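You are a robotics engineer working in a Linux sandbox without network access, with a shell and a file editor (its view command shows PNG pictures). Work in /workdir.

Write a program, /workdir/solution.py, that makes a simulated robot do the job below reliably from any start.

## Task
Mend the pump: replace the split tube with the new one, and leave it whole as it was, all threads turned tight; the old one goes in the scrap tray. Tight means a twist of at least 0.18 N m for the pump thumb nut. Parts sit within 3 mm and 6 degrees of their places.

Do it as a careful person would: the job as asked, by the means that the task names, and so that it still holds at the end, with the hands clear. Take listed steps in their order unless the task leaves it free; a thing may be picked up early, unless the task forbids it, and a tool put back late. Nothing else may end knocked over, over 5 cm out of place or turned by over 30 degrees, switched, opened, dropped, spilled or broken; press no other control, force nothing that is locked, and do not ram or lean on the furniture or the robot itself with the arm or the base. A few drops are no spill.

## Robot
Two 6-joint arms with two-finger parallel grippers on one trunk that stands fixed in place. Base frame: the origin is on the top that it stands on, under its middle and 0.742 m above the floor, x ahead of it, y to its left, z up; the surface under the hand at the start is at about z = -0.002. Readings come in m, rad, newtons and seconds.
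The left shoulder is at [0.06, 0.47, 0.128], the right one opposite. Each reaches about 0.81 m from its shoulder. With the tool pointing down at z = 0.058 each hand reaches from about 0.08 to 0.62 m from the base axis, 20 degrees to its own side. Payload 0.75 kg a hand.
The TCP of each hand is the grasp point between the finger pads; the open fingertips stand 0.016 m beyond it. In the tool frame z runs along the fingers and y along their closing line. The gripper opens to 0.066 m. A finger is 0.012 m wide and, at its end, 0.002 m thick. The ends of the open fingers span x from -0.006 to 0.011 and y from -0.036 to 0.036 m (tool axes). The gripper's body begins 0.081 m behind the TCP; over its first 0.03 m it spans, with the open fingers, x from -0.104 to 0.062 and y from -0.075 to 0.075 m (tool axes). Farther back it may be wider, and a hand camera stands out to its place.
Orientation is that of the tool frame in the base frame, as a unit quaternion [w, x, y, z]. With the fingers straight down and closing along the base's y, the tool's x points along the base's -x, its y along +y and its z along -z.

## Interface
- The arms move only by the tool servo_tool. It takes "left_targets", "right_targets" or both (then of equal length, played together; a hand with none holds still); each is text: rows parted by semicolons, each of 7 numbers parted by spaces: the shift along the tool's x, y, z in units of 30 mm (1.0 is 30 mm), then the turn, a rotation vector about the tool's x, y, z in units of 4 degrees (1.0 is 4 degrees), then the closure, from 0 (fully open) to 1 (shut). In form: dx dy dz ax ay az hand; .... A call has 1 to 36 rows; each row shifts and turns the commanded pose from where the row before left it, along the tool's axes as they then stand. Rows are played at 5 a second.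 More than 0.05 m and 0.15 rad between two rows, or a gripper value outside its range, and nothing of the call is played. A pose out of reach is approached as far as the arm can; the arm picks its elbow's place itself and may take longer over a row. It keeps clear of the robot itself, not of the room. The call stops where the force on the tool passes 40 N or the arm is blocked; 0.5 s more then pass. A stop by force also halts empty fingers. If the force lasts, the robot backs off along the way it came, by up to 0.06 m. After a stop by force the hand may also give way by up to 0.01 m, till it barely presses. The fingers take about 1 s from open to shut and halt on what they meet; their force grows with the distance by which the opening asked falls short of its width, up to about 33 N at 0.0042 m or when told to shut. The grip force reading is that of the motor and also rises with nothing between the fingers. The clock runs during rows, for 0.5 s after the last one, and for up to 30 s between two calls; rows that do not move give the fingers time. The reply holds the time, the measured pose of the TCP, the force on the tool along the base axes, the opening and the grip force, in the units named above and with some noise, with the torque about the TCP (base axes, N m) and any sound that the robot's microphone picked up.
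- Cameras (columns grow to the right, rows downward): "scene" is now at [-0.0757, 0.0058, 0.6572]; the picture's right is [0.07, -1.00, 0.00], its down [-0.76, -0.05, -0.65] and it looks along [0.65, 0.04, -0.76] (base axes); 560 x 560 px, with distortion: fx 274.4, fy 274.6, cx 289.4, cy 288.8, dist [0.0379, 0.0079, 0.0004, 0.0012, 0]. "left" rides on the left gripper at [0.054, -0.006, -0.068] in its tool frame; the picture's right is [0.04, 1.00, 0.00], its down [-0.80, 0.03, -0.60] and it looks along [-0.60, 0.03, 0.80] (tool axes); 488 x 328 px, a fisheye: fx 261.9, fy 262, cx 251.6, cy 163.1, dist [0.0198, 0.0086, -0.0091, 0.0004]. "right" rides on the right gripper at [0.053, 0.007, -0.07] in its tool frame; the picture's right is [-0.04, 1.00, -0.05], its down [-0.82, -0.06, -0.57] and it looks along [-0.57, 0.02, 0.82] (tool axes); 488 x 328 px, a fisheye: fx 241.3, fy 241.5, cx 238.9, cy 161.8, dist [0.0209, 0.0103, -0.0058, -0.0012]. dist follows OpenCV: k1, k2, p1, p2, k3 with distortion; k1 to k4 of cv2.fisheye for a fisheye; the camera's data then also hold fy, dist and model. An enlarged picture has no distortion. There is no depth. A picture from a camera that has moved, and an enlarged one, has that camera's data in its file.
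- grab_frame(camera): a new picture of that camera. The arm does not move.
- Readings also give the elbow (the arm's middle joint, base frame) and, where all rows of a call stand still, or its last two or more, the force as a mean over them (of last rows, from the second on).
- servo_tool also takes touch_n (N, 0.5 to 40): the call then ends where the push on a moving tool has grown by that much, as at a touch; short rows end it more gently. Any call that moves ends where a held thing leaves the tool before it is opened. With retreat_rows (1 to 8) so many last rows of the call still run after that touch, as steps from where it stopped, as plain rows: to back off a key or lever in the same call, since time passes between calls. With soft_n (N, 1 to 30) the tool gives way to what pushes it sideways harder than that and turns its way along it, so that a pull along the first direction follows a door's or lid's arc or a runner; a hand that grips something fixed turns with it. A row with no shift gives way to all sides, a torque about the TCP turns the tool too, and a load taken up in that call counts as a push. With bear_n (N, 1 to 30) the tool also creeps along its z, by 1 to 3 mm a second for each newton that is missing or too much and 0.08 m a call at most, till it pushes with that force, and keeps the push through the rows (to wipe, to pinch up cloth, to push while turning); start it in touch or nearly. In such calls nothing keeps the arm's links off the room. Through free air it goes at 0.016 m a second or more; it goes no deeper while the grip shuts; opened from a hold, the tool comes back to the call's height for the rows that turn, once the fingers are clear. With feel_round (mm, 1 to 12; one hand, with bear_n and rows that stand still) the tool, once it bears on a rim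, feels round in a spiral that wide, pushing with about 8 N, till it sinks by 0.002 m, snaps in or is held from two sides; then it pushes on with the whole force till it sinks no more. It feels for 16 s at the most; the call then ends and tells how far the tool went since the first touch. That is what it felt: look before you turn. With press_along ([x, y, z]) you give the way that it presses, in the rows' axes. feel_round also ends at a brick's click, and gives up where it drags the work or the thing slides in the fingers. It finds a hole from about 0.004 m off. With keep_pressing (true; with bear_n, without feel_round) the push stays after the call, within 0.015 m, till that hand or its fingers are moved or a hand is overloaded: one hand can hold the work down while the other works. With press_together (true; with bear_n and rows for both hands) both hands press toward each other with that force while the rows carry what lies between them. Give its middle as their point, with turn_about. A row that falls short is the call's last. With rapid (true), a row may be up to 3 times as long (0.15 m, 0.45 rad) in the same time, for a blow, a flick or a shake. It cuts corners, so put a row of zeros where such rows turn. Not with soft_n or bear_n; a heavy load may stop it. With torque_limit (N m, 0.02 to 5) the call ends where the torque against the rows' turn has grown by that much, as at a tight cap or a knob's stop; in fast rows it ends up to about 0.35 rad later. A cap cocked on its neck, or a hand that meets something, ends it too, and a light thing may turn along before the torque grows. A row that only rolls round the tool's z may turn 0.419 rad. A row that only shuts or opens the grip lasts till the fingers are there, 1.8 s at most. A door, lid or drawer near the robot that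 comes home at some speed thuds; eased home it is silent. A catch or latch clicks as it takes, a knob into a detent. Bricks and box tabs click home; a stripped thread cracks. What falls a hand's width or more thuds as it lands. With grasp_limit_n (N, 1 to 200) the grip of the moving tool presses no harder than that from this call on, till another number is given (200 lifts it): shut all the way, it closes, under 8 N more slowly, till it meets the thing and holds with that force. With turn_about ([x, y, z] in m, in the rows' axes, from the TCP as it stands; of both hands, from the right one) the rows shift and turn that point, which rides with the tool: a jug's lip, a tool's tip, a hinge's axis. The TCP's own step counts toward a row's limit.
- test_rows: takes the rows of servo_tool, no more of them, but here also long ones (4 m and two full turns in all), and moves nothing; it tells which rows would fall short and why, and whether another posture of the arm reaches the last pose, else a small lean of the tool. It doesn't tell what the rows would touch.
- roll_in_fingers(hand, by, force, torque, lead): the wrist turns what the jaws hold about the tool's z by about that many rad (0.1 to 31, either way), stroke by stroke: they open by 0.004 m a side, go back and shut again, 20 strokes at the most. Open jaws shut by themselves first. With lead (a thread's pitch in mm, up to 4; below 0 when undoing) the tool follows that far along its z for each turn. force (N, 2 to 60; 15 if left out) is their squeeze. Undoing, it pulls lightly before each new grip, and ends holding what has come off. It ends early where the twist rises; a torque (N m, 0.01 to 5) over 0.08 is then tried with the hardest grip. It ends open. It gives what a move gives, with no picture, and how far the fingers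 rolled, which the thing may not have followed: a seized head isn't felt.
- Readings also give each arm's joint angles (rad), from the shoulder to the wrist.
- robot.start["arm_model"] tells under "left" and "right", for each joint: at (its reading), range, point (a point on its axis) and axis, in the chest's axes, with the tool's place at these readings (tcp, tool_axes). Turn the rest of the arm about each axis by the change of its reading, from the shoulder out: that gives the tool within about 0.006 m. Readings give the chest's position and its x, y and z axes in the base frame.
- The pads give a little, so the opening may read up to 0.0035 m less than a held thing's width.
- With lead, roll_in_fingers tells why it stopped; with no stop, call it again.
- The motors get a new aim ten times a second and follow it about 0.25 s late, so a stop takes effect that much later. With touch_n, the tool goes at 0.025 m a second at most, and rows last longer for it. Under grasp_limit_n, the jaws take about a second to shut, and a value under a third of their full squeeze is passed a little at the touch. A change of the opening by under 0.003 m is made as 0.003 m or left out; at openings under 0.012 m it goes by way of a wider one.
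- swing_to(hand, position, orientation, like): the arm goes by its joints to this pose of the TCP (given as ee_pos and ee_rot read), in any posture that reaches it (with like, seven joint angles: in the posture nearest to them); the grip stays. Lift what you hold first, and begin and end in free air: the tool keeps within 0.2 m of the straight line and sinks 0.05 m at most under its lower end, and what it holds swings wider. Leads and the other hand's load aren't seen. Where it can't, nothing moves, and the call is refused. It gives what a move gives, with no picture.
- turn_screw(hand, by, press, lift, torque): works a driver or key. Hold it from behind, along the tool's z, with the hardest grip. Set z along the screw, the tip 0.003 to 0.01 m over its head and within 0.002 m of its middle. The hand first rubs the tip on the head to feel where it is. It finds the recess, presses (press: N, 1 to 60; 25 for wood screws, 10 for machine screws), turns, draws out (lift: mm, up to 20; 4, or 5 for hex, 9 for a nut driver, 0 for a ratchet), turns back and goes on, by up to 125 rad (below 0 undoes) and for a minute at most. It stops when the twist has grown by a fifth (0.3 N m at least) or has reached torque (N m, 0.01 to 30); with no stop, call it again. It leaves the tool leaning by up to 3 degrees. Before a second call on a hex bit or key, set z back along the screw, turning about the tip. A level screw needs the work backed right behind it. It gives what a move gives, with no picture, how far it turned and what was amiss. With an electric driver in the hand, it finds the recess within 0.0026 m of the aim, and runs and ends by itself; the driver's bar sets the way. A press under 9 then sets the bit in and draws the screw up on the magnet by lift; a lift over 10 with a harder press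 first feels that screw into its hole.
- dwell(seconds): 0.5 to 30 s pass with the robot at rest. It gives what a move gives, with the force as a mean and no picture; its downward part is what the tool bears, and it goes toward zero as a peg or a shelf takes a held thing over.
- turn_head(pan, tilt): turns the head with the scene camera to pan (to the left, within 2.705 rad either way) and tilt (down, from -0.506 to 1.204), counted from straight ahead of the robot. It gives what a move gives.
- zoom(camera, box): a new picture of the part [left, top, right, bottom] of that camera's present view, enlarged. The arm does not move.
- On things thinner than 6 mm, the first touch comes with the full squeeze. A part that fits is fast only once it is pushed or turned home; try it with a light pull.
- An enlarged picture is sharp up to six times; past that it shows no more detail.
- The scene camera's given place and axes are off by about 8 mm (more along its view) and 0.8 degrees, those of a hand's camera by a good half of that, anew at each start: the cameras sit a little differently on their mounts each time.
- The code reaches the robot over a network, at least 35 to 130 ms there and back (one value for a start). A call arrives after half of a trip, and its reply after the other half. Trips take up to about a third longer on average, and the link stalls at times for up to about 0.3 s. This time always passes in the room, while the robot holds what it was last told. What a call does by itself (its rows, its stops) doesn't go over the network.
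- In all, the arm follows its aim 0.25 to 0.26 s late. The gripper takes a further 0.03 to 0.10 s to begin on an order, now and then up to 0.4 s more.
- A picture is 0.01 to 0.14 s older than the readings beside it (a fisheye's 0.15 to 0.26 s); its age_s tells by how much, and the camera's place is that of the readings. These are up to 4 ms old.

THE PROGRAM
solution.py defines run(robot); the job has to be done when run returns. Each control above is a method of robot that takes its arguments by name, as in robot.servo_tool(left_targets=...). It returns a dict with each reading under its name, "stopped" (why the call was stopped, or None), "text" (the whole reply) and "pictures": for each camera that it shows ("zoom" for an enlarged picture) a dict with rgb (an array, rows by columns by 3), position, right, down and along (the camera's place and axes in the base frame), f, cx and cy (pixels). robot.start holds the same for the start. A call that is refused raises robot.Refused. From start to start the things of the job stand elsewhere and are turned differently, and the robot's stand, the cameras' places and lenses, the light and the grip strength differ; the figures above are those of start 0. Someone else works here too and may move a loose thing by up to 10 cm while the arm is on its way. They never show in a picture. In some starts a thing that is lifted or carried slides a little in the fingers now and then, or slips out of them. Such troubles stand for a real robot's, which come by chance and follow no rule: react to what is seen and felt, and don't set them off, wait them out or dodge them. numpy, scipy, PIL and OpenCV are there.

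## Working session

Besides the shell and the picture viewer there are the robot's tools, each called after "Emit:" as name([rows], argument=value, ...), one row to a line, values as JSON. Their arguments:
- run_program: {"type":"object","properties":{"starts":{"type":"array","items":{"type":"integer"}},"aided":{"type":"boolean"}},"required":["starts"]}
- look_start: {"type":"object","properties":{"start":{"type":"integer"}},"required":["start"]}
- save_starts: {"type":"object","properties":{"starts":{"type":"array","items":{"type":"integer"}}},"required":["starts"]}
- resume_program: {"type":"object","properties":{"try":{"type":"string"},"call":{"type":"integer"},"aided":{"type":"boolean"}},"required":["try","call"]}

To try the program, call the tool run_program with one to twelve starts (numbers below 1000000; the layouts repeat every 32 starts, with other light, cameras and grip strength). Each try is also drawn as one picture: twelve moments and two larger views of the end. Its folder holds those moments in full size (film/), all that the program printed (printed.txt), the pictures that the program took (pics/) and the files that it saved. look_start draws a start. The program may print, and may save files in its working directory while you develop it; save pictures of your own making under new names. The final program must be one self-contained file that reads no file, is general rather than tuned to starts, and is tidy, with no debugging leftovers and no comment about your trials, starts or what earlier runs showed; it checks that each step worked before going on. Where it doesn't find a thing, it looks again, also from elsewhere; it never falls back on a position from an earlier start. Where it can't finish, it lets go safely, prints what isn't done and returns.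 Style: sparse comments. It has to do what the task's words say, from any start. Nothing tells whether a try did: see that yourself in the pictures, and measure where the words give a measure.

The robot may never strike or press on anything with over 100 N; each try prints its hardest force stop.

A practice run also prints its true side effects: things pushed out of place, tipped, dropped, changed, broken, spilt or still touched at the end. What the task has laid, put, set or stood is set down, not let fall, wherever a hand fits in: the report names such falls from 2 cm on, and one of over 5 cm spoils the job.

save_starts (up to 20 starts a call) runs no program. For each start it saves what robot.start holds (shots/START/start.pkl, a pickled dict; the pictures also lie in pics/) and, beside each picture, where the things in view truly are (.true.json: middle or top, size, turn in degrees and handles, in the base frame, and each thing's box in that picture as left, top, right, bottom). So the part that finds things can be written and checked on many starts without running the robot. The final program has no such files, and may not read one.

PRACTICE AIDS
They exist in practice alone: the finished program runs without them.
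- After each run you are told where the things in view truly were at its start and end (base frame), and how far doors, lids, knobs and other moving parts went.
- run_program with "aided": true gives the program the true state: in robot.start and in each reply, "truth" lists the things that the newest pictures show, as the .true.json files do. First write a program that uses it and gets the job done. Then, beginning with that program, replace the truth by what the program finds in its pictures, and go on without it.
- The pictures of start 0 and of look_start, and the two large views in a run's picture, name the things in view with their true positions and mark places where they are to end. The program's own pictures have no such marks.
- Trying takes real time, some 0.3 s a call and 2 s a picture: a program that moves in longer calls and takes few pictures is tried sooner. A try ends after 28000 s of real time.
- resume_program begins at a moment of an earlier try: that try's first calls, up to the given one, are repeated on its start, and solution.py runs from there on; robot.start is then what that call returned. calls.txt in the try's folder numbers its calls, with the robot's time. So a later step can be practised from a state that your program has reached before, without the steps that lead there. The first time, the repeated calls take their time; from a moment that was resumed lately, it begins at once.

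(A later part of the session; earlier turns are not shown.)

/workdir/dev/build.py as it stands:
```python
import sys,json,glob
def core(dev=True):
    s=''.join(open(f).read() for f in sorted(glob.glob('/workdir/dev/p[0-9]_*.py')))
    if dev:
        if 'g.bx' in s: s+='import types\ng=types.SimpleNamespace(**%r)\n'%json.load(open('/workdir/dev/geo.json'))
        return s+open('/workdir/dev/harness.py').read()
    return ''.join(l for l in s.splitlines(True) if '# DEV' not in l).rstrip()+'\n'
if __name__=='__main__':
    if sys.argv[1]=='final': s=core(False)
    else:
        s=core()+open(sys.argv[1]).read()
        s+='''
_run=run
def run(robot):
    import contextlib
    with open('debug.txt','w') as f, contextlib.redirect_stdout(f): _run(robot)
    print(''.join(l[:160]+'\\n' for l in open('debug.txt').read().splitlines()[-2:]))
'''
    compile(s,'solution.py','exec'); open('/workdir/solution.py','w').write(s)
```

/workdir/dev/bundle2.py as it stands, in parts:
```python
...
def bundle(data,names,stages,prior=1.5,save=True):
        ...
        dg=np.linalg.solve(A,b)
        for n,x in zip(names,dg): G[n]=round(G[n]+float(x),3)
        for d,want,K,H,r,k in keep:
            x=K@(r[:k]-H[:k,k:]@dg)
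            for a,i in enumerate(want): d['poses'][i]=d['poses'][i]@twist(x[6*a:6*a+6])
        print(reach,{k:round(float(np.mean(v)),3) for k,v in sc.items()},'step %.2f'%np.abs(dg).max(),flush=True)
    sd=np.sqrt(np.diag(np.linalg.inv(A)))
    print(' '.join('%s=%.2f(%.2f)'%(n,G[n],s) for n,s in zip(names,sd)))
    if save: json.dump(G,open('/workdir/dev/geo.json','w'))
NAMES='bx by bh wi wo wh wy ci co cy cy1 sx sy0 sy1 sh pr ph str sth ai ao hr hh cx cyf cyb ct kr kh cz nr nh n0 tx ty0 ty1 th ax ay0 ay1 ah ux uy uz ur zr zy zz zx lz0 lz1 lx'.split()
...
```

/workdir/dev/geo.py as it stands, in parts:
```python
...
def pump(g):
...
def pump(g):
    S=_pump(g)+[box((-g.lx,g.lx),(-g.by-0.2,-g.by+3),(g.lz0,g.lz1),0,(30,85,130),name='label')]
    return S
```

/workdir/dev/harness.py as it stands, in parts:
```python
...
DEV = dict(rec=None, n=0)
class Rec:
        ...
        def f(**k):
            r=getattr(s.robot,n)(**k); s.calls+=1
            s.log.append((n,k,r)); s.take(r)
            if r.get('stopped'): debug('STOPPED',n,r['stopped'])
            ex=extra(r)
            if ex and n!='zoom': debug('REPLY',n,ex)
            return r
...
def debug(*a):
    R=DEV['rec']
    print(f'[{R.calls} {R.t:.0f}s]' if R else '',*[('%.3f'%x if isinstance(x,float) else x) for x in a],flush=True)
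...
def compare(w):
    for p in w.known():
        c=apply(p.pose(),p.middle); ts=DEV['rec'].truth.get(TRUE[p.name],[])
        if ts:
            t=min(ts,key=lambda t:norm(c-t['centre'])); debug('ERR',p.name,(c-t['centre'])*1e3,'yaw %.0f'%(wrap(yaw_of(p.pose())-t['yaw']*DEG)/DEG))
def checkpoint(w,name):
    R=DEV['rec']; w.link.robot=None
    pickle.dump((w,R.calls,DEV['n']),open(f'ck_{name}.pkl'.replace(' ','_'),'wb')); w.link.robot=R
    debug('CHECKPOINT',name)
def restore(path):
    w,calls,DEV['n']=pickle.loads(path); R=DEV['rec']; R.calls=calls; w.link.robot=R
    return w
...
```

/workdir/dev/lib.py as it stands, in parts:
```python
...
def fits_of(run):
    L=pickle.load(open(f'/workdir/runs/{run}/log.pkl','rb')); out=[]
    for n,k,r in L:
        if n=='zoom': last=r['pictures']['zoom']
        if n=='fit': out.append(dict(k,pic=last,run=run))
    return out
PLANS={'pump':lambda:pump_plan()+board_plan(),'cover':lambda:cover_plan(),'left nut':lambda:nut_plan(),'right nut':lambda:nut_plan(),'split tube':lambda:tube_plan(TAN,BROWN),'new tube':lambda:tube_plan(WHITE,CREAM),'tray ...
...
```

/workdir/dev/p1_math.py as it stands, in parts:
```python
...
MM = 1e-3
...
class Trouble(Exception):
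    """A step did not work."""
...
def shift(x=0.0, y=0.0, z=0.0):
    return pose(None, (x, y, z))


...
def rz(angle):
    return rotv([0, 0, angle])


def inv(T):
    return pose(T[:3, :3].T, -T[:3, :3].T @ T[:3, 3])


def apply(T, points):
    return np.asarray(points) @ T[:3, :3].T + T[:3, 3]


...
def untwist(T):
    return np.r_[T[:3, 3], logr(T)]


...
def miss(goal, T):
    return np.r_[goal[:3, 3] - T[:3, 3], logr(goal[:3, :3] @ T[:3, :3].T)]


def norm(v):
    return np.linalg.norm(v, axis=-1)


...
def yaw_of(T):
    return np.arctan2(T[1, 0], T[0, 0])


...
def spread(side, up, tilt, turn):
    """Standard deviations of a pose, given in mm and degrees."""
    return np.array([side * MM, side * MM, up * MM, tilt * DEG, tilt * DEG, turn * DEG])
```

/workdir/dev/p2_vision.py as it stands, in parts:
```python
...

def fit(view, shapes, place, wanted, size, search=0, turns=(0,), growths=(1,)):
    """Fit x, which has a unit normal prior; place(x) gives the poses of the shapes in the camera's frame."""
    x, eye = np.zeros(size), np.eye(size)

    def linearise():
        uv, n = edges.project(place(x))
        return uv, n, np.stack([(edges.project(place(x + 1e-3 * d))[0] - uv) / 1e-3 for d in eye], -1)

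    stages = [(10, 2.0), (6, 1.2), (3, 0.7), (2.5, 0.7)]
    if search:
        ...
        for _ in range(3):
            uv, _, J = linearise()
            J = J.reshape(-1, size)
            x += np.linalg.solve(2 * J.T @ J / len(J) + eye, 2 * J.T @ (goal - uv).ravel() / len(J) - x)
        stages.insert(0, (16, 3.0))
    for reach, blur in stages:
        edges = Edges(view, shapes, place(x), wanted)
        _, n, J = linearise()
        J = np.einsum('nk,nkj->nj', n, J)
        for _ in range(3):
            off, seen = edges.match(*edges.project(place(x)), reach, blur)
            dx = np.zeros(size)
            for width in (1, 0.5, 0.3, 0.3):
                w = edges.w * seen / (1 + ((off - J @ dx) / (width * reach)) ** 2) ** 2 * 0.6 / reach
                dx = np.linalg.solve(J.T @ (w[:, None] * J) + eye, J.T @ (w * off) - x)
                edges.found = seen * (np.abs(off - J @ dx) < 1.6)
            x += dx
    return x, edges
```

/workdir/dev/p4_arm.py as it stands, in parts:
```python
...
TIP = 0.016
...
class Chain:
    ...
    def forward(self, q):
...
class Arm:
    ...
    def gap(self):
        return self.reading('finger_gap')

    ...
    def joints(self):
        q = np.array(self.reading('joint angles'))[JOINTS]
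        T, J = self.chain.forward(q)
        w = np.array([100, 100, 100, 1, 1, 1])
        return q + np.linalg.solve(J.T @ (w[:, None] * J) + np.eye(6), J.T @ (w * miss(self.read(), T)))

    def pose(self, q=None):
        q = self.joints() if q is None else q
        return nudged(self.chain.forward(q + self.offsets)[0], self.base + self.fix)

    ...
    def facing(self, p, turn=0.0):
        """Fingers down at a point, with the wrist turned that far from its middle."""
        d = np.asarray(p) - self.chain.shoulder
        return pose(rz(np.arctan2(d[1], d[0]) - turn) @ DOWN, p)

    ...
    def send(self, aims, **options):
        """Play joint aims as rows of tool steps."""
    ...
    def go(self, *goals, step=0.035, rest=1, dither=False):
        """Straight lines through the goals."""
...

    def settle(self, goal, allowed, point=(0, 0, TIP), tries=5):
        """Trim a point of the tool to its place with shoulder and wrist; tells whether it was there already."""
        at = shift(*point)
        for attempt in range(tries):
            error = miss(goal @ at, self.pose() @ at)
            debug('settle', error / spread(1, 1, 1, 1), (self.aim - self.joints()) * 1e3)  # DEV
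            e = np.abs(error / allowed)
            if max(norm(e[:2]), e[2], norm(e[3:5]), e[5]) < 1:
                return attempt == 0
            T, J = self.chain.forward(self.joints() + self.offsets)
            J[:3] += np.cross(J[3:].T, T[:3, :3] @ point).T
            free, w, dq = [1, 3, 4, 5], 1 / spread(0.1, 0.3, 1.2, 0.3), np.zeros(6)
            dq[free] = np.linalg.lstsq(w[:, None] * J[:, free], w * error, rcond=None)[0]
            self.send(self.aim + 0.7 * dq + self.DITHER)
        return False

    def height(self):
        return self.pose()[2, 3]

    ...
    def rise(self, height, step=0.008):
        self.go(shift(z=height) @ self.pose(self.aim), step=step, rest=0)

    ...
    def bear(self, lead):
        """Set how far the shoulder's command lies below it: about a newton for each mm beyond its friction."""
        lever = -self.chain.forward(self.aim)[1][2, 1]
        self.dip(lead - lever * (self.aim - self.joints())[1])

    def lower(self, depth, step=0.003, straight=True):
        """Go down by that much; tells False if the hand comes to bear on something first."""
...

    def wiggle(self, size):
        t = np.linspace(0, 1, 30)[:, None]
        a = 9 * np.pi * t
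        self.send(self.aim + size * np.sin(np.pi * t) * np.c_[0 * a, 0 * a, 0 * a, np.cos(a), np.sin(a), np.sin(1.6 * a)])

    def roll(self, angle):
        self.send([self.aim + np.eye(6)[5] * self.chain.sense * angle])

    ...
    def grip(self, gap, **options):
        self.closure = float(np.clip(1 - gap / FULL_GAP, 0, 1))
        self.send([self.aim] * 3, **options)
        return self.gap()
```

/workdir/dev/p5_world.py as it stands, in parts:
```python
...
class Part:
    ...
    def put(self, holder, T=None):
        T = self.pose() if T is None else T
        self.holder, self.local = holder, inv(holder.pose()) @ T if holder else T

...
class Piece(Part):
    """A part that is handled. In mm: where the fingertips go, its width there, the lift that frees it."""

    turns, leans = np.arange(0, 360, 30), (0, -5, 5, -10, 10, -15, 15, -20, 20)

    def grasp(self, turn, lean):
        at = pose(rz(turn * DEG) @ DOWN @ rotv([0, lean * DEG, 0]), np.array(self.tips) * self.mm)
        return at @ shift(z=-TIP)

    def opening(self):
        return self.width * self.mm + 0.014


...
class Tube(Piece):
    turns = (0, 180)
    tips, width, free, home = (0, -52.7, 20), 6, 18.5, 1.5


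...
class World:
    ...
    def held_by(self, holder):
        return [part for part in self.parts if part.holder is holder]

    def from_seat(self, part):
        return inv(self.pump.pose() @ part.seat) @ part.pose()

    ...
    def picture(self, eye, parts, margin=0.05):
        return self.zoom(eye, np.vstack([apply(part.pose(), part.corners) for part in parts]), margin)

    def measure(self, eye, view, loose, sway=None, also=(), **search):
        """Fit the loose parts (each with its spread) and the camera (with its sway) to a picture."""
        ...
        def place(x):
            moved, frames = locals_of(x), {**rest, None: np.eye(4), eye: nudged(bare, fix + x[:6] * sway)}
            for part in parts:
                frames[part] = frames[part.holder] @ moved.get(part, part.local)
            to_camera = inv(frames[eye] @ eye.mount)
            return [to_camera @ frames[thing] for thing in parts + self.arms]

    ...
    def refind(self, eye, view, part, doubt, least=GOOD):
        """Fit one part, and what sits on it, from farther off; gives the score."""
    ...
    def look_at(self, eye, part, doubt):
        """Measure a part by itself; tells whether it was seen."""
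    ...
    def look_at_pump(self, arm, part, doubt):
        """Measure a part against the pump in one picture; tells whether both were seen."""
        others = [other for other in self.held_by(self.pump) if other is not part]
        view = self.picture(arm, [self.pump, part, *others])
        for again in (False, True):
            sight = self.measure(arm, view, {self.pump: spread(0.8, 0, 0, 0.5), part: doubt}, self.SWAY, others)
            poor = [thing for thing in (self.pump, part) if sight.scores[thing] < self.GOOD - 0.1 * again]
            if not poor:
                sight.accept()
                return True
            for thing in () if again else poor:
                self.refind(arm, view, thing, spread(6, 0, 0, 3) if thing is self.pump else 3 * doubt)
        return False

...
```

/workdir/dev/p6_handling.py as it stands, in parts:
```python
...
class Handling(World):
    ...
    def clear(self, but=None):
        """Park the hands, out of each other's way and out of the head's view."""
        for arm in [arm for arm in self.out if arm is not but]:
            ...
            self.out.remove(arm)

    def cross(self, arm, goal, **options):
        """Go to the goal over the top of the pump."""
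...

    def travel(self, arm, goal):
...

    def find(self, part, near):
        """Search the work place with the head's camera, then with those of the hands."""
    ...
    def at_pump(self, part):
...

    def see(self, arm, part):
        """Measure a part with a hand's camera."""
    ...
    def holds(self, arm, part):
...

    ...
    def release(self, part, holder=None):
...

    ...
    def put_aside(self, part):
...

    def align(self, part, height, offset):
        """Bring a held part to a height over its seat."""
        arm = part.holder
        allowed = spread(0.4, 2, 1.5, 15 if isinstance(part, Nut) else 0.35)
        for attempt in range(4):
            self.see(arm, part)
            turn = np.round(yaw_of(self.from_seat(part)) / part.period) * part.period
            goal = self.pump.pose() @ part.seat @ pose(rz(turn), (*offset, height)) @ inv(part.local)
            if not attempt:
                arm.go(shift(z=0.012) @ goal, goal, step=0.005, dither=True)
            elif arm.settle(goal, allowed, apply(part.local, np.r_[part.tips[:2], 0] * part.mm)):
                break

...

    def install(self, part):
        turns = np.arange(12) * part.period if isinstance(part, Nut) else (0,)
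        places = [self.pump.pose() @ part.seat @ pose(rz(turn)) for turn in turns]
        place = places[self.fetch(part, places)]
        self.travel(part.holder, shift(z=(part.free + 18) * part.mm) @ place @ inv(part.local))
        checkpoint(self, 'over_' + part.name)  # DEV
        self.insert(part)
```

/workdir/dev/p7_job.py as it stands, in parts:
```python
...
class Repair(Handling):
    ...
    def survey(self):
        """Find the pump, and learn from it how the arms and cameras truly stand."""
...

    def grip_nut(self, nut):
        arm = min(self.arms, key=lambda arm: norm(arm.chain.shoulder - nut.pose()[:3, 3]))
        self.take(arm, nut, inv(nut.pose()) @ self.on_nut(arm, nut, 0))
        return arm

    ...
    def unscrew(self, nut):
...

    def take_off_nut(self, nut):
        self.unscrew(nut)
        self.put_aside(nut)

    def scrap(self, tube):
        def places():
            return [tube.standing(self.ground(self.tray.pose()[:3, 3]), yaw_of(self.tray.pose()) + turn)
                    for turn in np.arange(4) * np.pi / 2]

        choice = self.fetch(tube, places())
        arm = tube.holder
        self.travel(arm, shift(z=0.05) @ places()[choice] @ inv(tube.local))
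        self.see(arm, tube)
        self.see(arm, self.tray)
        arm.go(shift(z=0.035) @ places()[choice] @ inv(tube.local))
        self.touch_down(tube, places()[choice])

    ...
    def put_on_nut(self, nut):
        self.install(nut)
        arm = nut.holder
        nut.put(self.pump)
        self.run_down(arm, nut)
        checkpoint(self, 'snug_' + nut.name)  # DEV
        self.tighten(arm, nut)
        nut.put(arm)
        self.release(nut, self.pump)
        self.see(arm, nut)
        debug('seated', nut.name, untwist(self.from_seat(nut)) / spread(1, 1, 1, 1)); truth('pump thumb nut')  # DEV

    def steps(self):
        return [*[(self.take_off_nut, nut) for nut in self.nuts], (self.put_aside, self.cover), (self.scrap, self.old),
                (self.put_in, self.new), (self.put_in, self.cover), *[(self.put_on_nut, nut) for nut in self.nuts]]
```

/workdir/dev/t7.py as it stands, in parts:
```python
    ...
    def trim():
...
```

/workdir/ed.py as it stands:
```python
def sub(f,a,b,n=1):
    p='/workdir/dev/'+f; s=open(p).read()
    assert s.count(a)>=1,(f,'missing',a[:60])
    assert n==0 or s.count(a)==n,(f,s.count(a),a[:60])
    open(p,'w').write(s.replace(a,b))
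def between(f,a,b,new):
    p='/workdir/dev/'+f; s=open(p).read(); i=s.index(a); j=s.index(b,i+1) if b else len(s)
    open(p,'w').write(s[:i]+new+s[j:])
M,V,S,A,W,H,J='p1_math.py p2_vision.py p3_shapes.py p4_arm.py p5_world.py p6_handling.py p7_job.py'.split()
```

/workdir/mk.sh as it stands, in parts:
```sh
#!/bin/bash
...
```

View /tmp/m.png

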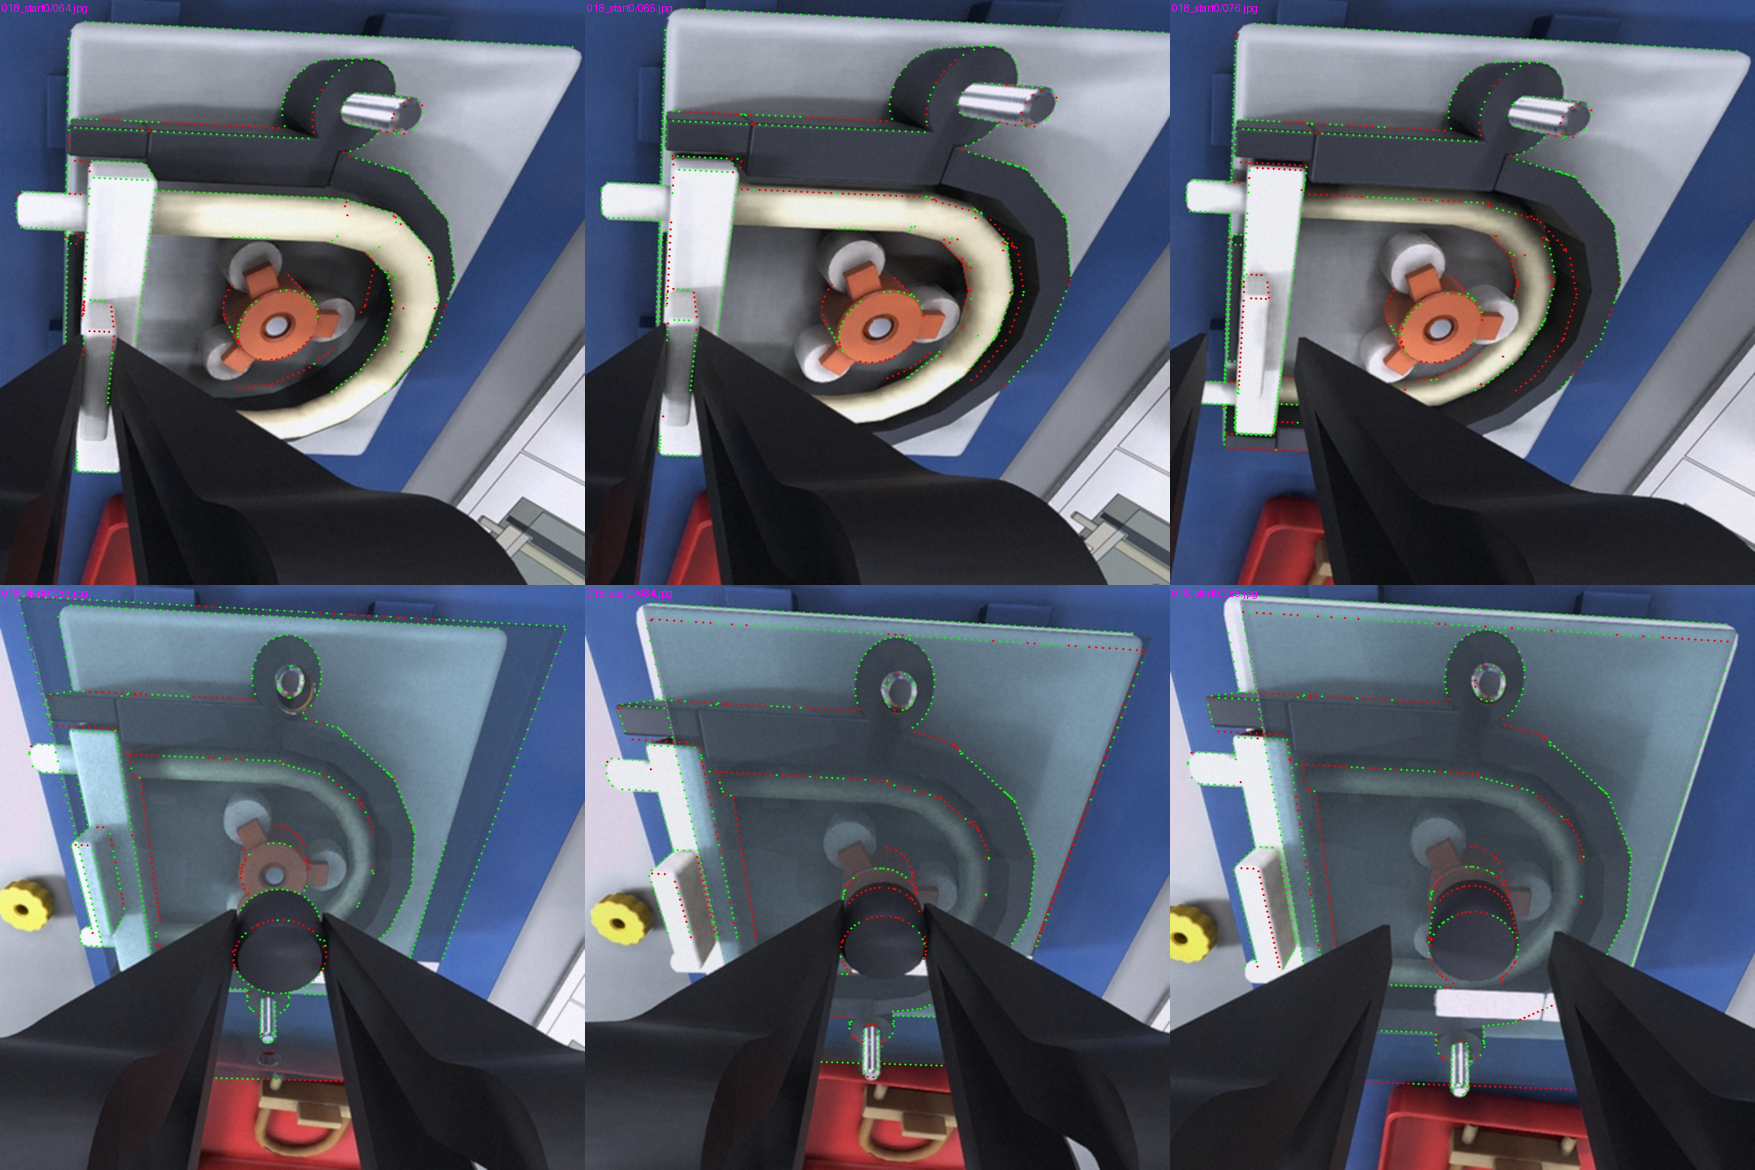

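```bash
cd /workdir && python3 - <<'E'
from ed import *
import json
G=json.load(open('dev/geo.json')); G.update(wi=35.8,ai=35.8,ci=40.8,wy=-42.3,cy1=-42.3,sy1=-56.6); json.dump(G,open('dev/geo.json','w'))
sub(V,'''def fit(view, shapes, place, wanted, size, search=0, turns=(0,), growths=(1,)):
    """Fit x, which has a unit normal prior; place(x) gives the poses of the shapes in the camera's frame."""''',
'''def fit(view, shapes, place, wanted, size, search=0, turns=(0,), growths=(1,), steady=0):
    """Fit x, which has a unit normal prior; place(x) gives the poses of the shapes in the camera's frame.

    The last `steady` entries of x move only in the fine stages.
    """''')
sub(V,'''        J = np.einsum('nk,nkj->nj', n, J)
''','''        J = np.einsum('nk,nkj->nj', n, J) * (np.arange(size) < size - steady * (reach > 5))
''')
sub(W,'''            sight = self.measure(arm, view, {self.pump: spread(0.8, 0, 0, 0.5), part: doubt}, self.SWAY, others)
''','''            loose = {self.pump: spread(0.8, 0, 0, 0.5), part: doubt}
            sight = max((self.measure(arm, view, loose, self.SWAY, others, steady=steady) for steady in (6, 0)),
                        key=lambda sight: sight.score + sight.scores[part])
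''')
between(A,'    def settle(','    def height(','''    def trim(self, error, point, gain):
        """The change of aim that moves a point of the tool by the error, with shoulder and wrist alone."""
        T, J = self.chain.forward(self.joints() + self.offsets)
        J[:3] += np.cross(J[3:].T, T[:3, :3] @ point).T
        free, w, dq = [1, 3, 4, 5], 1 / spread(0.1, 0.3, 1.2, 0.3), np.zeros(6)
        dq[free] = np.linalg.lstsq(w[:, None] * J[:, free], w * error, rcond=None)[0]
        return gain * dq

    def settle(self, goal, allowed, point=(0, 0, TIP), tries=5):
        """Bring a point of the tool to its place; tells whether it was there already."""
        at = shift(*point)
        for attempt in range(tries):
            error = miss(goal @ at, self.pose() @ at)
            debug('settle', error / spread(1, 1, 1, 1), (self.aim - self.joints()) * 1e3)  # DEV
            e = np.abs(error / allowed)
            if max(norm(e[:2]), e[2], norm(e[3:5]), e[5]) < 1:
                return attempt == 0
            self.send(self.aim + self.trim(error, point, 0.7 if norm(error[:3]) > 2 * MM else 0.4) + self.DITHER)
        return False

''')
between(A,'    def wiggle(','    def roll(','''    def wiggle(self, size, drift=0):
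        """Swelling and fading circles of the wrist, while the aim drifts."""
        t = np.linspace(0, 1, 22)[:, None]
        a = 7 * np.pi * t
        circles = np.c_[0 * a, 0 * a, 0 * a, np.cos(a), np.sin(a), np.sin(1.6 * a)]
        self.send(self.aim + np.minimum(3 * t, 1) * drift + size * np.sin(np.pi * t) * circles)

''')
between(H,'    def align(','    def install(','''    def over_seat(self, part, height, offset):
        """The tool's pose that holds the part over its seat, and the point of the part that matters."""
        turn = np.round(yaw_of(self.from_seat(part)) / part.period) * part.period
        goal = self.pump.pose() @ part.seat @ pose(rz(turn), (*offset, height)) @ inv(part.local)
        return goal, apply(part.local, np.r_[part.tips[:2], 0] * part.mm)

    def align(self, part, height, offset):
        arm = part.holder
        allowed = spread(0.5, 2, 1.5, 15 if isinstance(part, Nut) else 0.35)
        for attempt in range(4):
            self.see(arm, part)
            goal, point = self.over_seat(part, height, offset)
            if not attempt:
                arm.go(shift(z=0.01) @ goal, shift(z=-2 * MM) @ goal, step=0.005, dither=True)
            elif arm.settle(goal, allowed, point):
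                break

    def feel_in(self, part, offset):
        """Lower the part, and where it catches work it toward its seat; tells whether it got home."""
        arm, mm = part.holder, part.mm
        for _ in range(5):
            if arm.lower(self.height(part) - (part.free - 4) * mm, 0.002, straight=False):
                arm.lower(self.height(part) + 0.005)
            self.see(arm, part)
            debug('inserted', part.name, untwist(self.from_seat(part)) / spread(1, 1, 1, 1))  # DEV
            height = self.height(part)
            if height < part.home * mm:
                return True
            goal, point = self.over_seat(part, height, offset * (height > (part.free - 4) * mm))
            arm.bear(0.002)
            arm.wiggle(0.015, arm.trim(miss(goal @ shift(*point), arm.pose() @ shift(*point)), point, 1))
        return False

    def insert(self, part):
        arm, mm = part.holder, part.mm
        for attempt in range(6):
            offset = np.array(part.lead_in) * mm + 0.45 * MM * np.sqrt(attempt) * rz(2.4 * attempt)[:2, 0]
            self.align(part, (part.free + 3.5) * mm, offset)
            debug('aligned', part.name, untwist(self.from_seat(part)) / spread(1, 1, 1, 1))  # DEV
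            if self.feel_in(part, offset):
                return
            arm.bear(-0.013)
            arm.rise((part.free + 20) * mm - self.height(part))
        raise Trouble(f'the {part.name} does not go into its place')

''')
sub(W,"(0, -5, 5, -10, 10, -15, 15, -20, 20)\n","(0, -5, 5, -10, 10, -15, 15, -20, 20)\n    lead_in = (0, 0)\n")
sub(W,"    turns = (0, 180)\n","    turns, lead_in = (0, 180), (0, -1)\n")
sub(W,"6, 18.5, 1.5","6, 19.3, 1.8")
between(J,'    def take_off_nut(','    def scrap(','''    def take_off(self, part):
        if isinstance(part, Nut) and part.holder is self.pump:
            self.unscrew(part)
        self.put_aside(part)

''')
between(J,'    def steps(',None,'''    def let_go(self):
        """Free the hands: what they carry is set down, what is at its seat stays there."""
        for arm in self.out:
            for part in self.held_by(arm):
                if not self.holds(arm, part):
                    part.put(None)
                elif self.at_pump(part) and self.height(part) < (part.free - 3) * part.mm:
                    self.release(part, self.pump)
                else:
                    self.put_aside(part)
            arm.grip(max(arm.gap() + 0.01, 0.02))
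        self.clear()

    def on_seat(self, part):
        """Look whether a part is on its seat."""
        last = part.pose()
        turn = np.round(yaw_of(self.from_seat(part)) / part.period) * part.period
        height = np.clip(self.height(part), 0, part.home * part.mm - 2 * MM)
        part.put(self.pump, self.pump.pose() @ part.seat @ pose(rz(turn), (0, 0, height)))
        arm = self.nearer(part)
        self.travel(arm, arm.facing(apply(part.pose(), (0, 0, 0.08))) @ shift(0.03))
        try:
            self.see(arm, part)
            if norm(self.from_seat(part)[:2, 3]) < 2.5 * MM and self.height(part) < (part.free - 3) * part.mm:
                return True
        except Trouble:
            pass
        part.put(None, last)
        return False

    def take_stock(self, handled):
        """Find out anew where everything is."""
        self.head.fix = np.zeros(6)
        if self.refind(self.head, self.picture(self.head, [self.pump]), self.pump, spread(10, 0, 0, 4)) < self.GOOD:
            self.find(self.pump, self.pump.pose()[:3, 3])
        if self.at_pump(handled) and self.on_seat(handled):
            handled = None
        self.clear()
        loose = [part for part in self.held_by(None) if part is not self.pump]
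        lost = {part: apply(part.pose(), part.middle) for part in loose
                if part is handled or not self.look_at(self.head, part, spread(4, 0, 0, 3))}
        for part in lost:
            part.local = None
        for part, near in reversed(lost.items()):
            self.find(part, near)

    def steps(self):
        return [*[(self.take_off, part, 'taken off') for part in (*self.nuts, self.cover)],
                (self.scrap, self.old, 'laid in the scrap tray'),
                *[(self.put_in, part, 'fitted') for part in (self.new, self.cover)],
                *[(self.put_on_nut, nut, 'screwed on tight') for nut in self.nuts]]

    def persist(self, step, part):
        for left in range(4, -1, -1):
            try:
                return step(part)
            except Trouble as trouble:
                print(f'Setback: {trouble}.')
                checkpoint(self, 'trouble%d' % DEV['rec'].calls)  # DEV
                if not left:
                    raise
            self.let_go()
            self.take_stock(part)
            compare(self)  # DEV


''')
sub(J,'''    def grip_nut(self, nut):
        arm = min(self.arms, key=lambda arm: norm(arm.chain.shoulder - nut.pose()[:3, 3]))
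''','''    def nearer(self, part):
        return min(self.arms, key=lambda arm: norm(arm.chain.shoulder - part.pose()[:3, 3]))

    def grip_nut(self, nut):
        arm = self.nearer(nut)
''')
sub(J,'''        self.install(nut)
        arm = nut.holder
''','''        if nut.holder is self.pump:
            self.grip_nut(nut)
        else:
            self.install(nut)
        arm = nut.holder
''')
E
cat > dev/t10.py <<'E'
def trial(R):
    w=Repair(R); w.survey(); compare(w); checkpoint(w,'s0')
    for k,(step,part,_) in enumerate(w.steps()):
        debug('STEP',step.__name__,part.name); w.persist(step,part); checkpoint(w,f's{k+1}')
    w.clear(); debug('ALL DONE')
E
cat > dev/t11.py <<'E'
def trial(R):
    w=restore(CK)
    for k,(step,part,_) in list(enumerate(w.steps()))[FIRST:LAST]:
        debug('STEP',step.__name__,part.name); w.persist(step,part); checkpoint(w,f's{k+1}')
    w.clear(); debug('ALL DONE')
E
cat > /tmp/n2.py <<'E'
import sys; sys.path.insert(0,'/workdir/dev')
from bundle2 import *
PLANS['scrap tray']=PLANS['tray']
data=pickle.load(open('/workdir/dev/d012.pkl','rb'))
data=[d for d in data if d['holders'][1]!='pump' and 'pump' in d['scores']]
data+=[f for f in fits_of('018_start0') if 61<=f['n']<=76 or f['n'] in (58,59,60)]
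print(len(data))
bundle(data,'wi wo wh wy ci co cy sx sy0 sy1 sh pr ph str sth ai ao hr hh tx ty0 ty1 th ax ay0 ay1 ah ux uy uz ur zr zy zz zx'.split(),[(5,1),(4,.7),(3,.7),(2.5,.7)],save=False)
E
python3 /tmp/n2.py; ./mk.sh 018_start0 s6 6 8
```

```text
92
5 {'pump': 0.66, 'cover': 0.769, 'split tube': 0.687, 'new tube': 0.679} step 0.67
4 {'pump': 0.692, 'cover': 0.786, 'split tube': 0.707, 'new tube': 0.707} step 0.26
3 {'pump': 0.701, 'cover': 0.785, 'split tube': 0.705, 'new tube': 0.711} step 0.21
2.5 {'pump': 0.704, 'cover': 0.787, 'split tube': 0.703, 'new tube': 0.711} step 0.10
wi=35.86(0.03) wo=46.33(0.02) wh=18.50(0.05) wy=-42.99(0.09) ci=40.58(0.03) co=46.34(0.02) cy=-59.27(0.04) sx=18.47(0.07) sy0=-59.26(0.03) sy1=-55.62(0.13) sh=8.45(0.20) pr=8.30(0.02) ph=18.01(0.07) str=2.70(0.02) sth=37.19(0.11) ai=36.22(0.05) ao=43.64(0.02) hr=11.16(0.03) hh=16.33(0.09) tx=39.84(0.04) ty0=-55.80(0.07) ty1=-42.84(0.07) th=17.20(0.08) ax=14.77(0.04) ay0=-55.81(0.08) ay1=-49.69(0.08) ah=31.08(0.10) ux=30.59(0.02) uy=-0.02(0.08) uz=4.63(0.08) ur=4.50(0.01) zr=3.67(0.02) zy=-70.52(0.08) zz=7.35(0.10) zx=30.60(0.03)
['[380 594s] CHECKPOINT s6\n']
```

```bash
cd /workdir && head -3 runs/018_start0/calls.txt | cut -c1-120; tail -4 runs/018_start0/calls.txt | cut -c1-120
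```

```text
1 2.4 s servo_tool
2 5.1 s servo_tool
3 5.2 s zoom
379 594.5 s servo_tool
380 594.6 s zoom
381 597.2 s servo_tool
382 597.3 s zoom
```

```bash
cd /workdir && python3 - <<'E'
import json
G=json.load(open('dev/geo.json')); G.update(wi=35.9,ai=36.2,ci=40.6,wy=-42.6,cy1=-42.6,sy1=-56.3,hr=11.15,hh=16.35,uz=4.6); json.dump(G,open('dev/geo.json','w'))
E
python3 dev/build.py dev/t10.py
```

```text
(no output)
```

Emit:
run_program(starts=[0,1,3,4,8,13], aided=true)

```text
start 0: the program ran to its end; ended at 1064 s after 678 calls; force stops 0; side effects: none; picture: runs/019_start0/film.png
truly, at the start (base frame, m): pump rotor middle [0.316, 0.021, 0.068], turned -77.0 degrees; new tube middle [0.318, 0.197, 0.024], turned -75.0 degrees; pump cover middle [0.312, 0.02, 0.088], turned -77.0 degrees; pump thumb nut middle [0.3, 0.071, 0.09], turned -77.0 degrees; pump thumb nut middle [0.324, -0.03, 0.091], turned 3.0 degrees; split tube middle [0.296, 0.017, 0.075], turned -77.0 degrees; scrap tray top [0.396, -0.193, 0.013], turned 95.0 degrees; detergent pump middle [0.312, 0.021, 0.053], turned -77.0 degrees; scrap tray middle [0.396, -0.193, 0.021], turned 95.0 degrees; detergent pump board middle [0.33, 0.025, 0.009], turned -77.0 degrees; detergent pump leaflet middle [0.597, 0.032, 0.13], turned -77.0 degrees
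truly, at the end (base frame, m): pump rotor middle [0.28, 0.059, 0.068], turned -79.0 degrees; new tube middle [0.259, 0.055, 0.075], turned -79.0 degrees; pump cover middle [0.276, 0.057, 0.088], turned -79.0 degrees; pump thumb nut middle [0.266, 0.109, 0.09], turned -11.0 degrees; pump thumb nut middle [0.286, 0.007, 0.09], turned 72.0 degrees; split tube middle [0.356, -0.157, 0.028], turned -177.0 degrees; scrap tray top [0.356, -0.157, 0.013], turned 94.0 degrees; scrap tray middle [0.356, -0.157, 0.021], turned 94.0 degrees; detergent pump middle [0.276, 0.058, 0.053], turned -79.0 degrees; detergent pump board middle [0.294, 0.062, 0.009], turned -78.0 degrees
[678 1064s] ALL DONE
[678 1064s] real time 1476 cpu 50

start 1: the program ran to its end; ended at 791 s after 505 calls; force stops 0; side effects: pump nut0 is still touched; picture: runs/019_start1/film.png
truly, at the start (base frame, m): pump rotor middle [0.316, 0.015, 0.067], turned -96.0 degrees; new tube middle [0.41, 0.138, 0.023], turned 27.0 degrees; pump cover middle [0.311, 0.015, 0.087], turned -96.0 degrees; pump thumb nut middle [0.318, 0.067, 0.089], turned -96.0 degrees; pump thumb nut middle [0.306, -0.036, 0.09], turned -5.0 degrees; split tube middle [0.295, 0.017, 0.074], turned -96.0 degrees; scrap tray top [0.299, -0.236, 0.012], turned 79.0 degrees; detergent pump middle [0.312, 0.015, 0.052], turned -96.0 degrees; scrap tray middle [0.299, -0.236, 0.02], turned 79.0 degrees; detergent pump board middle [0.33, 0.013, 0.008], turned -96.0 degrees; detergent pump leaflet middle [0.581, -0.023, 0.129], turned -96.0 degrees
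truly, at the end (base frame, m): pump rotor middle [0.292, 0.025, 0.067], turned -93.0 degrees; new tube middle [0.271, 0.026, 0.074], turned -93.0 degrees; pump cover middle [0.288, 0.024, 0.087], turned -93.0 degrees; pump thumb nut middle [0.29, 0.077, 0.089], turned 147.0 degrees; pump thumb nut middle [0.284, -0.091, 0.015], turned 162.0 degrees; split tube middle [0.289, -0.223, 0.027], turned -98.0 degrees; scrap tray top [0.289, -0.227, 0.012], turned 82.0 degrees; detergent pump middle [0.287, 0.025, 0.052], turned -93.0 degrees; detergent pump board middle [0.306, 0.024, 0.008], turned -93.0 degrees; scrap tray middle [0.289, -0.227, 0.02], turned 82.0 degrees; detergent pump leaflet middle [0.581, -0.023, 0.129], turned -96.0 degrees
<run_path>.Trouble: the left arm stopped: stopped in row 6 (left hand): the held thing left the tool; the commanded pose is now the measured one
[505 791s] real time 1092 cpu 41

start 3: the program ran to its end; ended at 788 s after 496 calls; force stops 0; side effects: the hand isn't clear of pump cover; picture: runs/019_start3/film.png
truly, at the start (base frame, m): pump rotor middle [0.312, -0.037, 0.07], turned -83.0 degrees; new tube middle [0.311, 0.107, 0.025], turned -171.0 degrees; pump cover middle [0.307, -0.037, 0.091], turned -83.0 degrees; pump thumb nut middle [0.301, 0.016, 0.093], turned -83.0 degrees; pump thumb nut middle [0.314, -0.09, 0.093], turned -83.0 degrees; split tube middle [0.29, -0.039, 0.077], turned -83.0 degrees; scrap tray top [0.356, -0.28, 0.013], turned 4.0 degrees; detergent pump middle [0.307, -0.037, 0.055], turned -83.0 degrees; detergent pump board middle [0.326, -0.035, 0.009], turned -83.0 degrees; detergent pump leaflet middle [0.583, 0.096, 0.131], turned -85.0 degrees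; scrap tray middle [0.356, -0.28, 0.022], turned 4.0 degrees
truly, at the end (base frame, m): pump rotor middle [0.305, -0.033, 0.07], turned -81.0 degrees; new tube middle [0.284, -0.036, 0.077], turned -82.0 degrees; pump cover middle [0.301, -0.034, 0.091], turned -82.0 degrees; pump thumb nut middle [0.294, 0.019, 0.093], turned -39.0 degrees; pump thumb nut middle [0.255, -0.156, 0.017], turned 22.0 degrees; split tube middle [0.353, -0.275, 0.029], turned -176.0 degrees; scrap tray top [0.351, -0.277, 0.013], turned 4.0 degrees; detergent pump middle [0.301, -0.034, 0.055], turned -82.0 degrees; detergent pump board middle [0.32, -0.032, 0.009], turned -82.0 degrees; scrap tray middle [0.351, -0.277, 0.022], turned 4.0 degrees; detergent pump leaflet middle [0.583, 0.096, 0.131], turned -85.0 degrees
<run_path>.Trouble: the left arm stopped: stopped in row 7 (left hand): the held thing left the tool; the commanded pose is now the measured one
[496 788s] real time 1107 cpu 45

start 4: the program ran to its end; ended at 875 s after 592 calls; force stops 1, the hardest at 94 N; side effects: the hand isn't clear of pump nut0; picture: runs/019_start4/film.png
truly, at the start (base frame, m): pump rotor middle [0.285, -0.057, 0.07], turned -95.0 degrees; new tube middle [0.348, 0.08, 0.025], turned 103.0 degrees; pump cover middle [0.281, -0.057, 0.09], turned -95.0 degrees; pump thumb nut middle [0.286, -0.005, 0.092], turned -95.0 degrees; pump thumb nut middle [0.277, -0.109, 0.092], turned -95.0 degrees; split tube middle [0.264, -0.055, 0.077], turned -95.0 degrees; scrap tray top [0.255, -0.309, 0.014], turned 86.0 degrees; detergent pump middle [0.281, -0.057, 0.055], turned -95.0 degrees; detergent pump board middle [0.3, -0.058, 0.01], turned -95.0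 degrees; scrap tray middle [0.255, -0.309, 0.022], turned 86.0 degrees; detergent pump leaflet middle [0.564, -0.041, 0.131], turned -95.0 degrees
truly, at the end (base frame, m): pump rotor middle [0.288, -0.067, 0.07], turned -95.0 degrees; new tube middle [0.266, -0.065, 0.077], turned -95.0 degrees; pump cover middle [0.284, -0.066, 0.09], turned -95.0 degrees; pump thumb nut middle [0.288, -0.014, 0.092], turned -117.0 degrees; pump thumb nut middle [0.299, -0.199, 0.017], turned 130.0 degrees; split tube middle [0.262, -0.321, 0.029], turned -96.0 degrees; scrap tray top [0.257, -0.325, 0.014], turned 86.0 degrees; detergent pump middle [0.284, -0.066, 0.055], turned -95.0 degrees; detergent pump board middle [0.303, -0.067, 0.01], turned -95.0 degrees; detergent pump leaflet middle [0.564, -0.041, 0.131], turned -95.0 degrees; scrap tray middle [0.257, -0.325, 0.022], turned 86.0 degrees
<run_path>.Trouble: the right arm stopped: stopped in row 8 (right hand): the held thing left the tool; the commanded pose is now the measured one
[592 875s] real time 1206 cpu 64

start 8: the program ran to its end; ended at 933 s after 678 calls; force stops 0; side effects: none; picture: runs/019_start8/film.png
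truly, at the start (base frame, m): pump rotor middle [0.252, -0.014, 0.071], turned -76.0 degrees; new tube middle [0.215, 0.101, 0.024], turned 115.0 degrees; pump cover middle [0.248, -0.016, 0.092], turned -76.0 degrees; pump thumb nut middle [0.235, 0.038, 0.095], turned 78.0 degrees; pump thumb nut middle [0.261, -0.069, 0.096], turned 140.0 degrees; split tube middle [0.231, -0.02, 0.078], turned -76.0 degrees; scrap tray top [0.32, -0.274, 0.012], turned 99.0 degrees; detergent pump middle [0.248, -0.015, 0.055], turned -76.0 degrees; scrap tray middle [0.32, -0.274, 0.021], turned 99.0 degrees; detergent pump board middle [0.267, -0.011, 0.008], turned -76.0 degrees; detergent pump leaflet middle [0.54, -0.026, 0.129], turned -76.0 degrees
truly, at the end (base frame, m): pump rotor middle [0.226, 0.013, 0.071], turned -78.0 degrees; new tube middle [0.204, 0.009, 0.078], turned -77.0 degrees; pump cover middle [0.223, 0.013, 0.092], turned 103.0 degrees; pump thumb nut middle [0.209, 0.066, 0.094], turned 110.0 degrees; pump thumb nut middle [0.234, -0.042, 0.098], turned -99.0 degrees; split tube middle [0.293, -0.248, 0.028], turned -172.0 degrees; scrap tray top [0.291, -0.248, 0.012], turned 98.0 degrees; scrap tray middle [0.291, -0.248, 0.021], turned 98.0 degrees; detergent pump middle [0.221, 0.012, 0.055], turned -77.0 degrees; detergent pump board middle [0.241, 0.016, 0.008], turned -77.0 degrees; detergent pump leaflet middle [0.54, -0.026, 0.129], turned -76.0 degrees
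<run_path>.Trouble: the split tube was not found
[678 933s] real time 1327 cpu 73

start 13: the program ran to its end; ended at 852 s after 538 calls; force stops 0; side effects: pump nut0 is still touched; picture: runs/019_start13/film.png
truly, at the start (base frame, m): pump rotor middle [0.327, 0.041, 0.069], turned -87.0 degrees; new tube middle [0.416, 0.203, 0.021], turned 2.0 degrees; pump cover middle [0.322, 0.041, 0.09], turned -87.0 degrees; pump thumb nut middle [0.319, 0.096, 0.092], turned -87.0 degrees; pump thumb nut middle [0.325, -0.015, 0.092], turned -87.0 degrees; split tube middle [0.304, 0.04, 0.076], turned -87.0 degrees; scrap tray top [0.324, -0.222, 0.01], turned 88.0 degrees; detergent pump middle [0.322, 0.041, 0.053], turned -87.0 degrees; detergent pump board middle [0.342, 0.042, 0.006], turned -87.0 degrees; scrap tray middle [0.324, -0.222, 0.018], turned 88.0 degrees; detergent pump leaflet middle [0.606, 0.022, 0.126], turned -83.0 degrees
truly, at the end (base frame, m): pump rotor middle [0.294, 0.058, 0.069], turned -84.0 degrees; new tube middle [0.272, 0.056, 0.076], turned -83.0 degrees; pump cover middle [0.289, 0.056, 0.09], turned -83.0 degrees; pump thumb nut middle [0.282, 0.112, 0.092], turned -91.0 degrees; pump thumb nut middle [0.27, -0.063, 0.013], turned 21.0 degrees; split tube middle [0.308, -0.201, 0.025], turned -89.0 degrees; scrap tray top [0.308, -0.203, 0.01], turned 91.0 degrees; detergent pump middle [0.289, 0.057, 0.053], turned -83.0 degrees; detergent pump board middle [0.309, 0.059, 0.006], turned -84.0 degrees; scrap tray middle [0.308, -0.203, 0.018], turned 91.0 degrees; detergent pump leaflet middle [0.606, 0.022, 0.126], turned -83.0 degrees
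<run_path>.Trouble: the left arm stopped: stopped in row 8 (left hand): the held thing left the tool; the commanded pose is now the measured one
[538 852s] real time 1176 cpu 43
```

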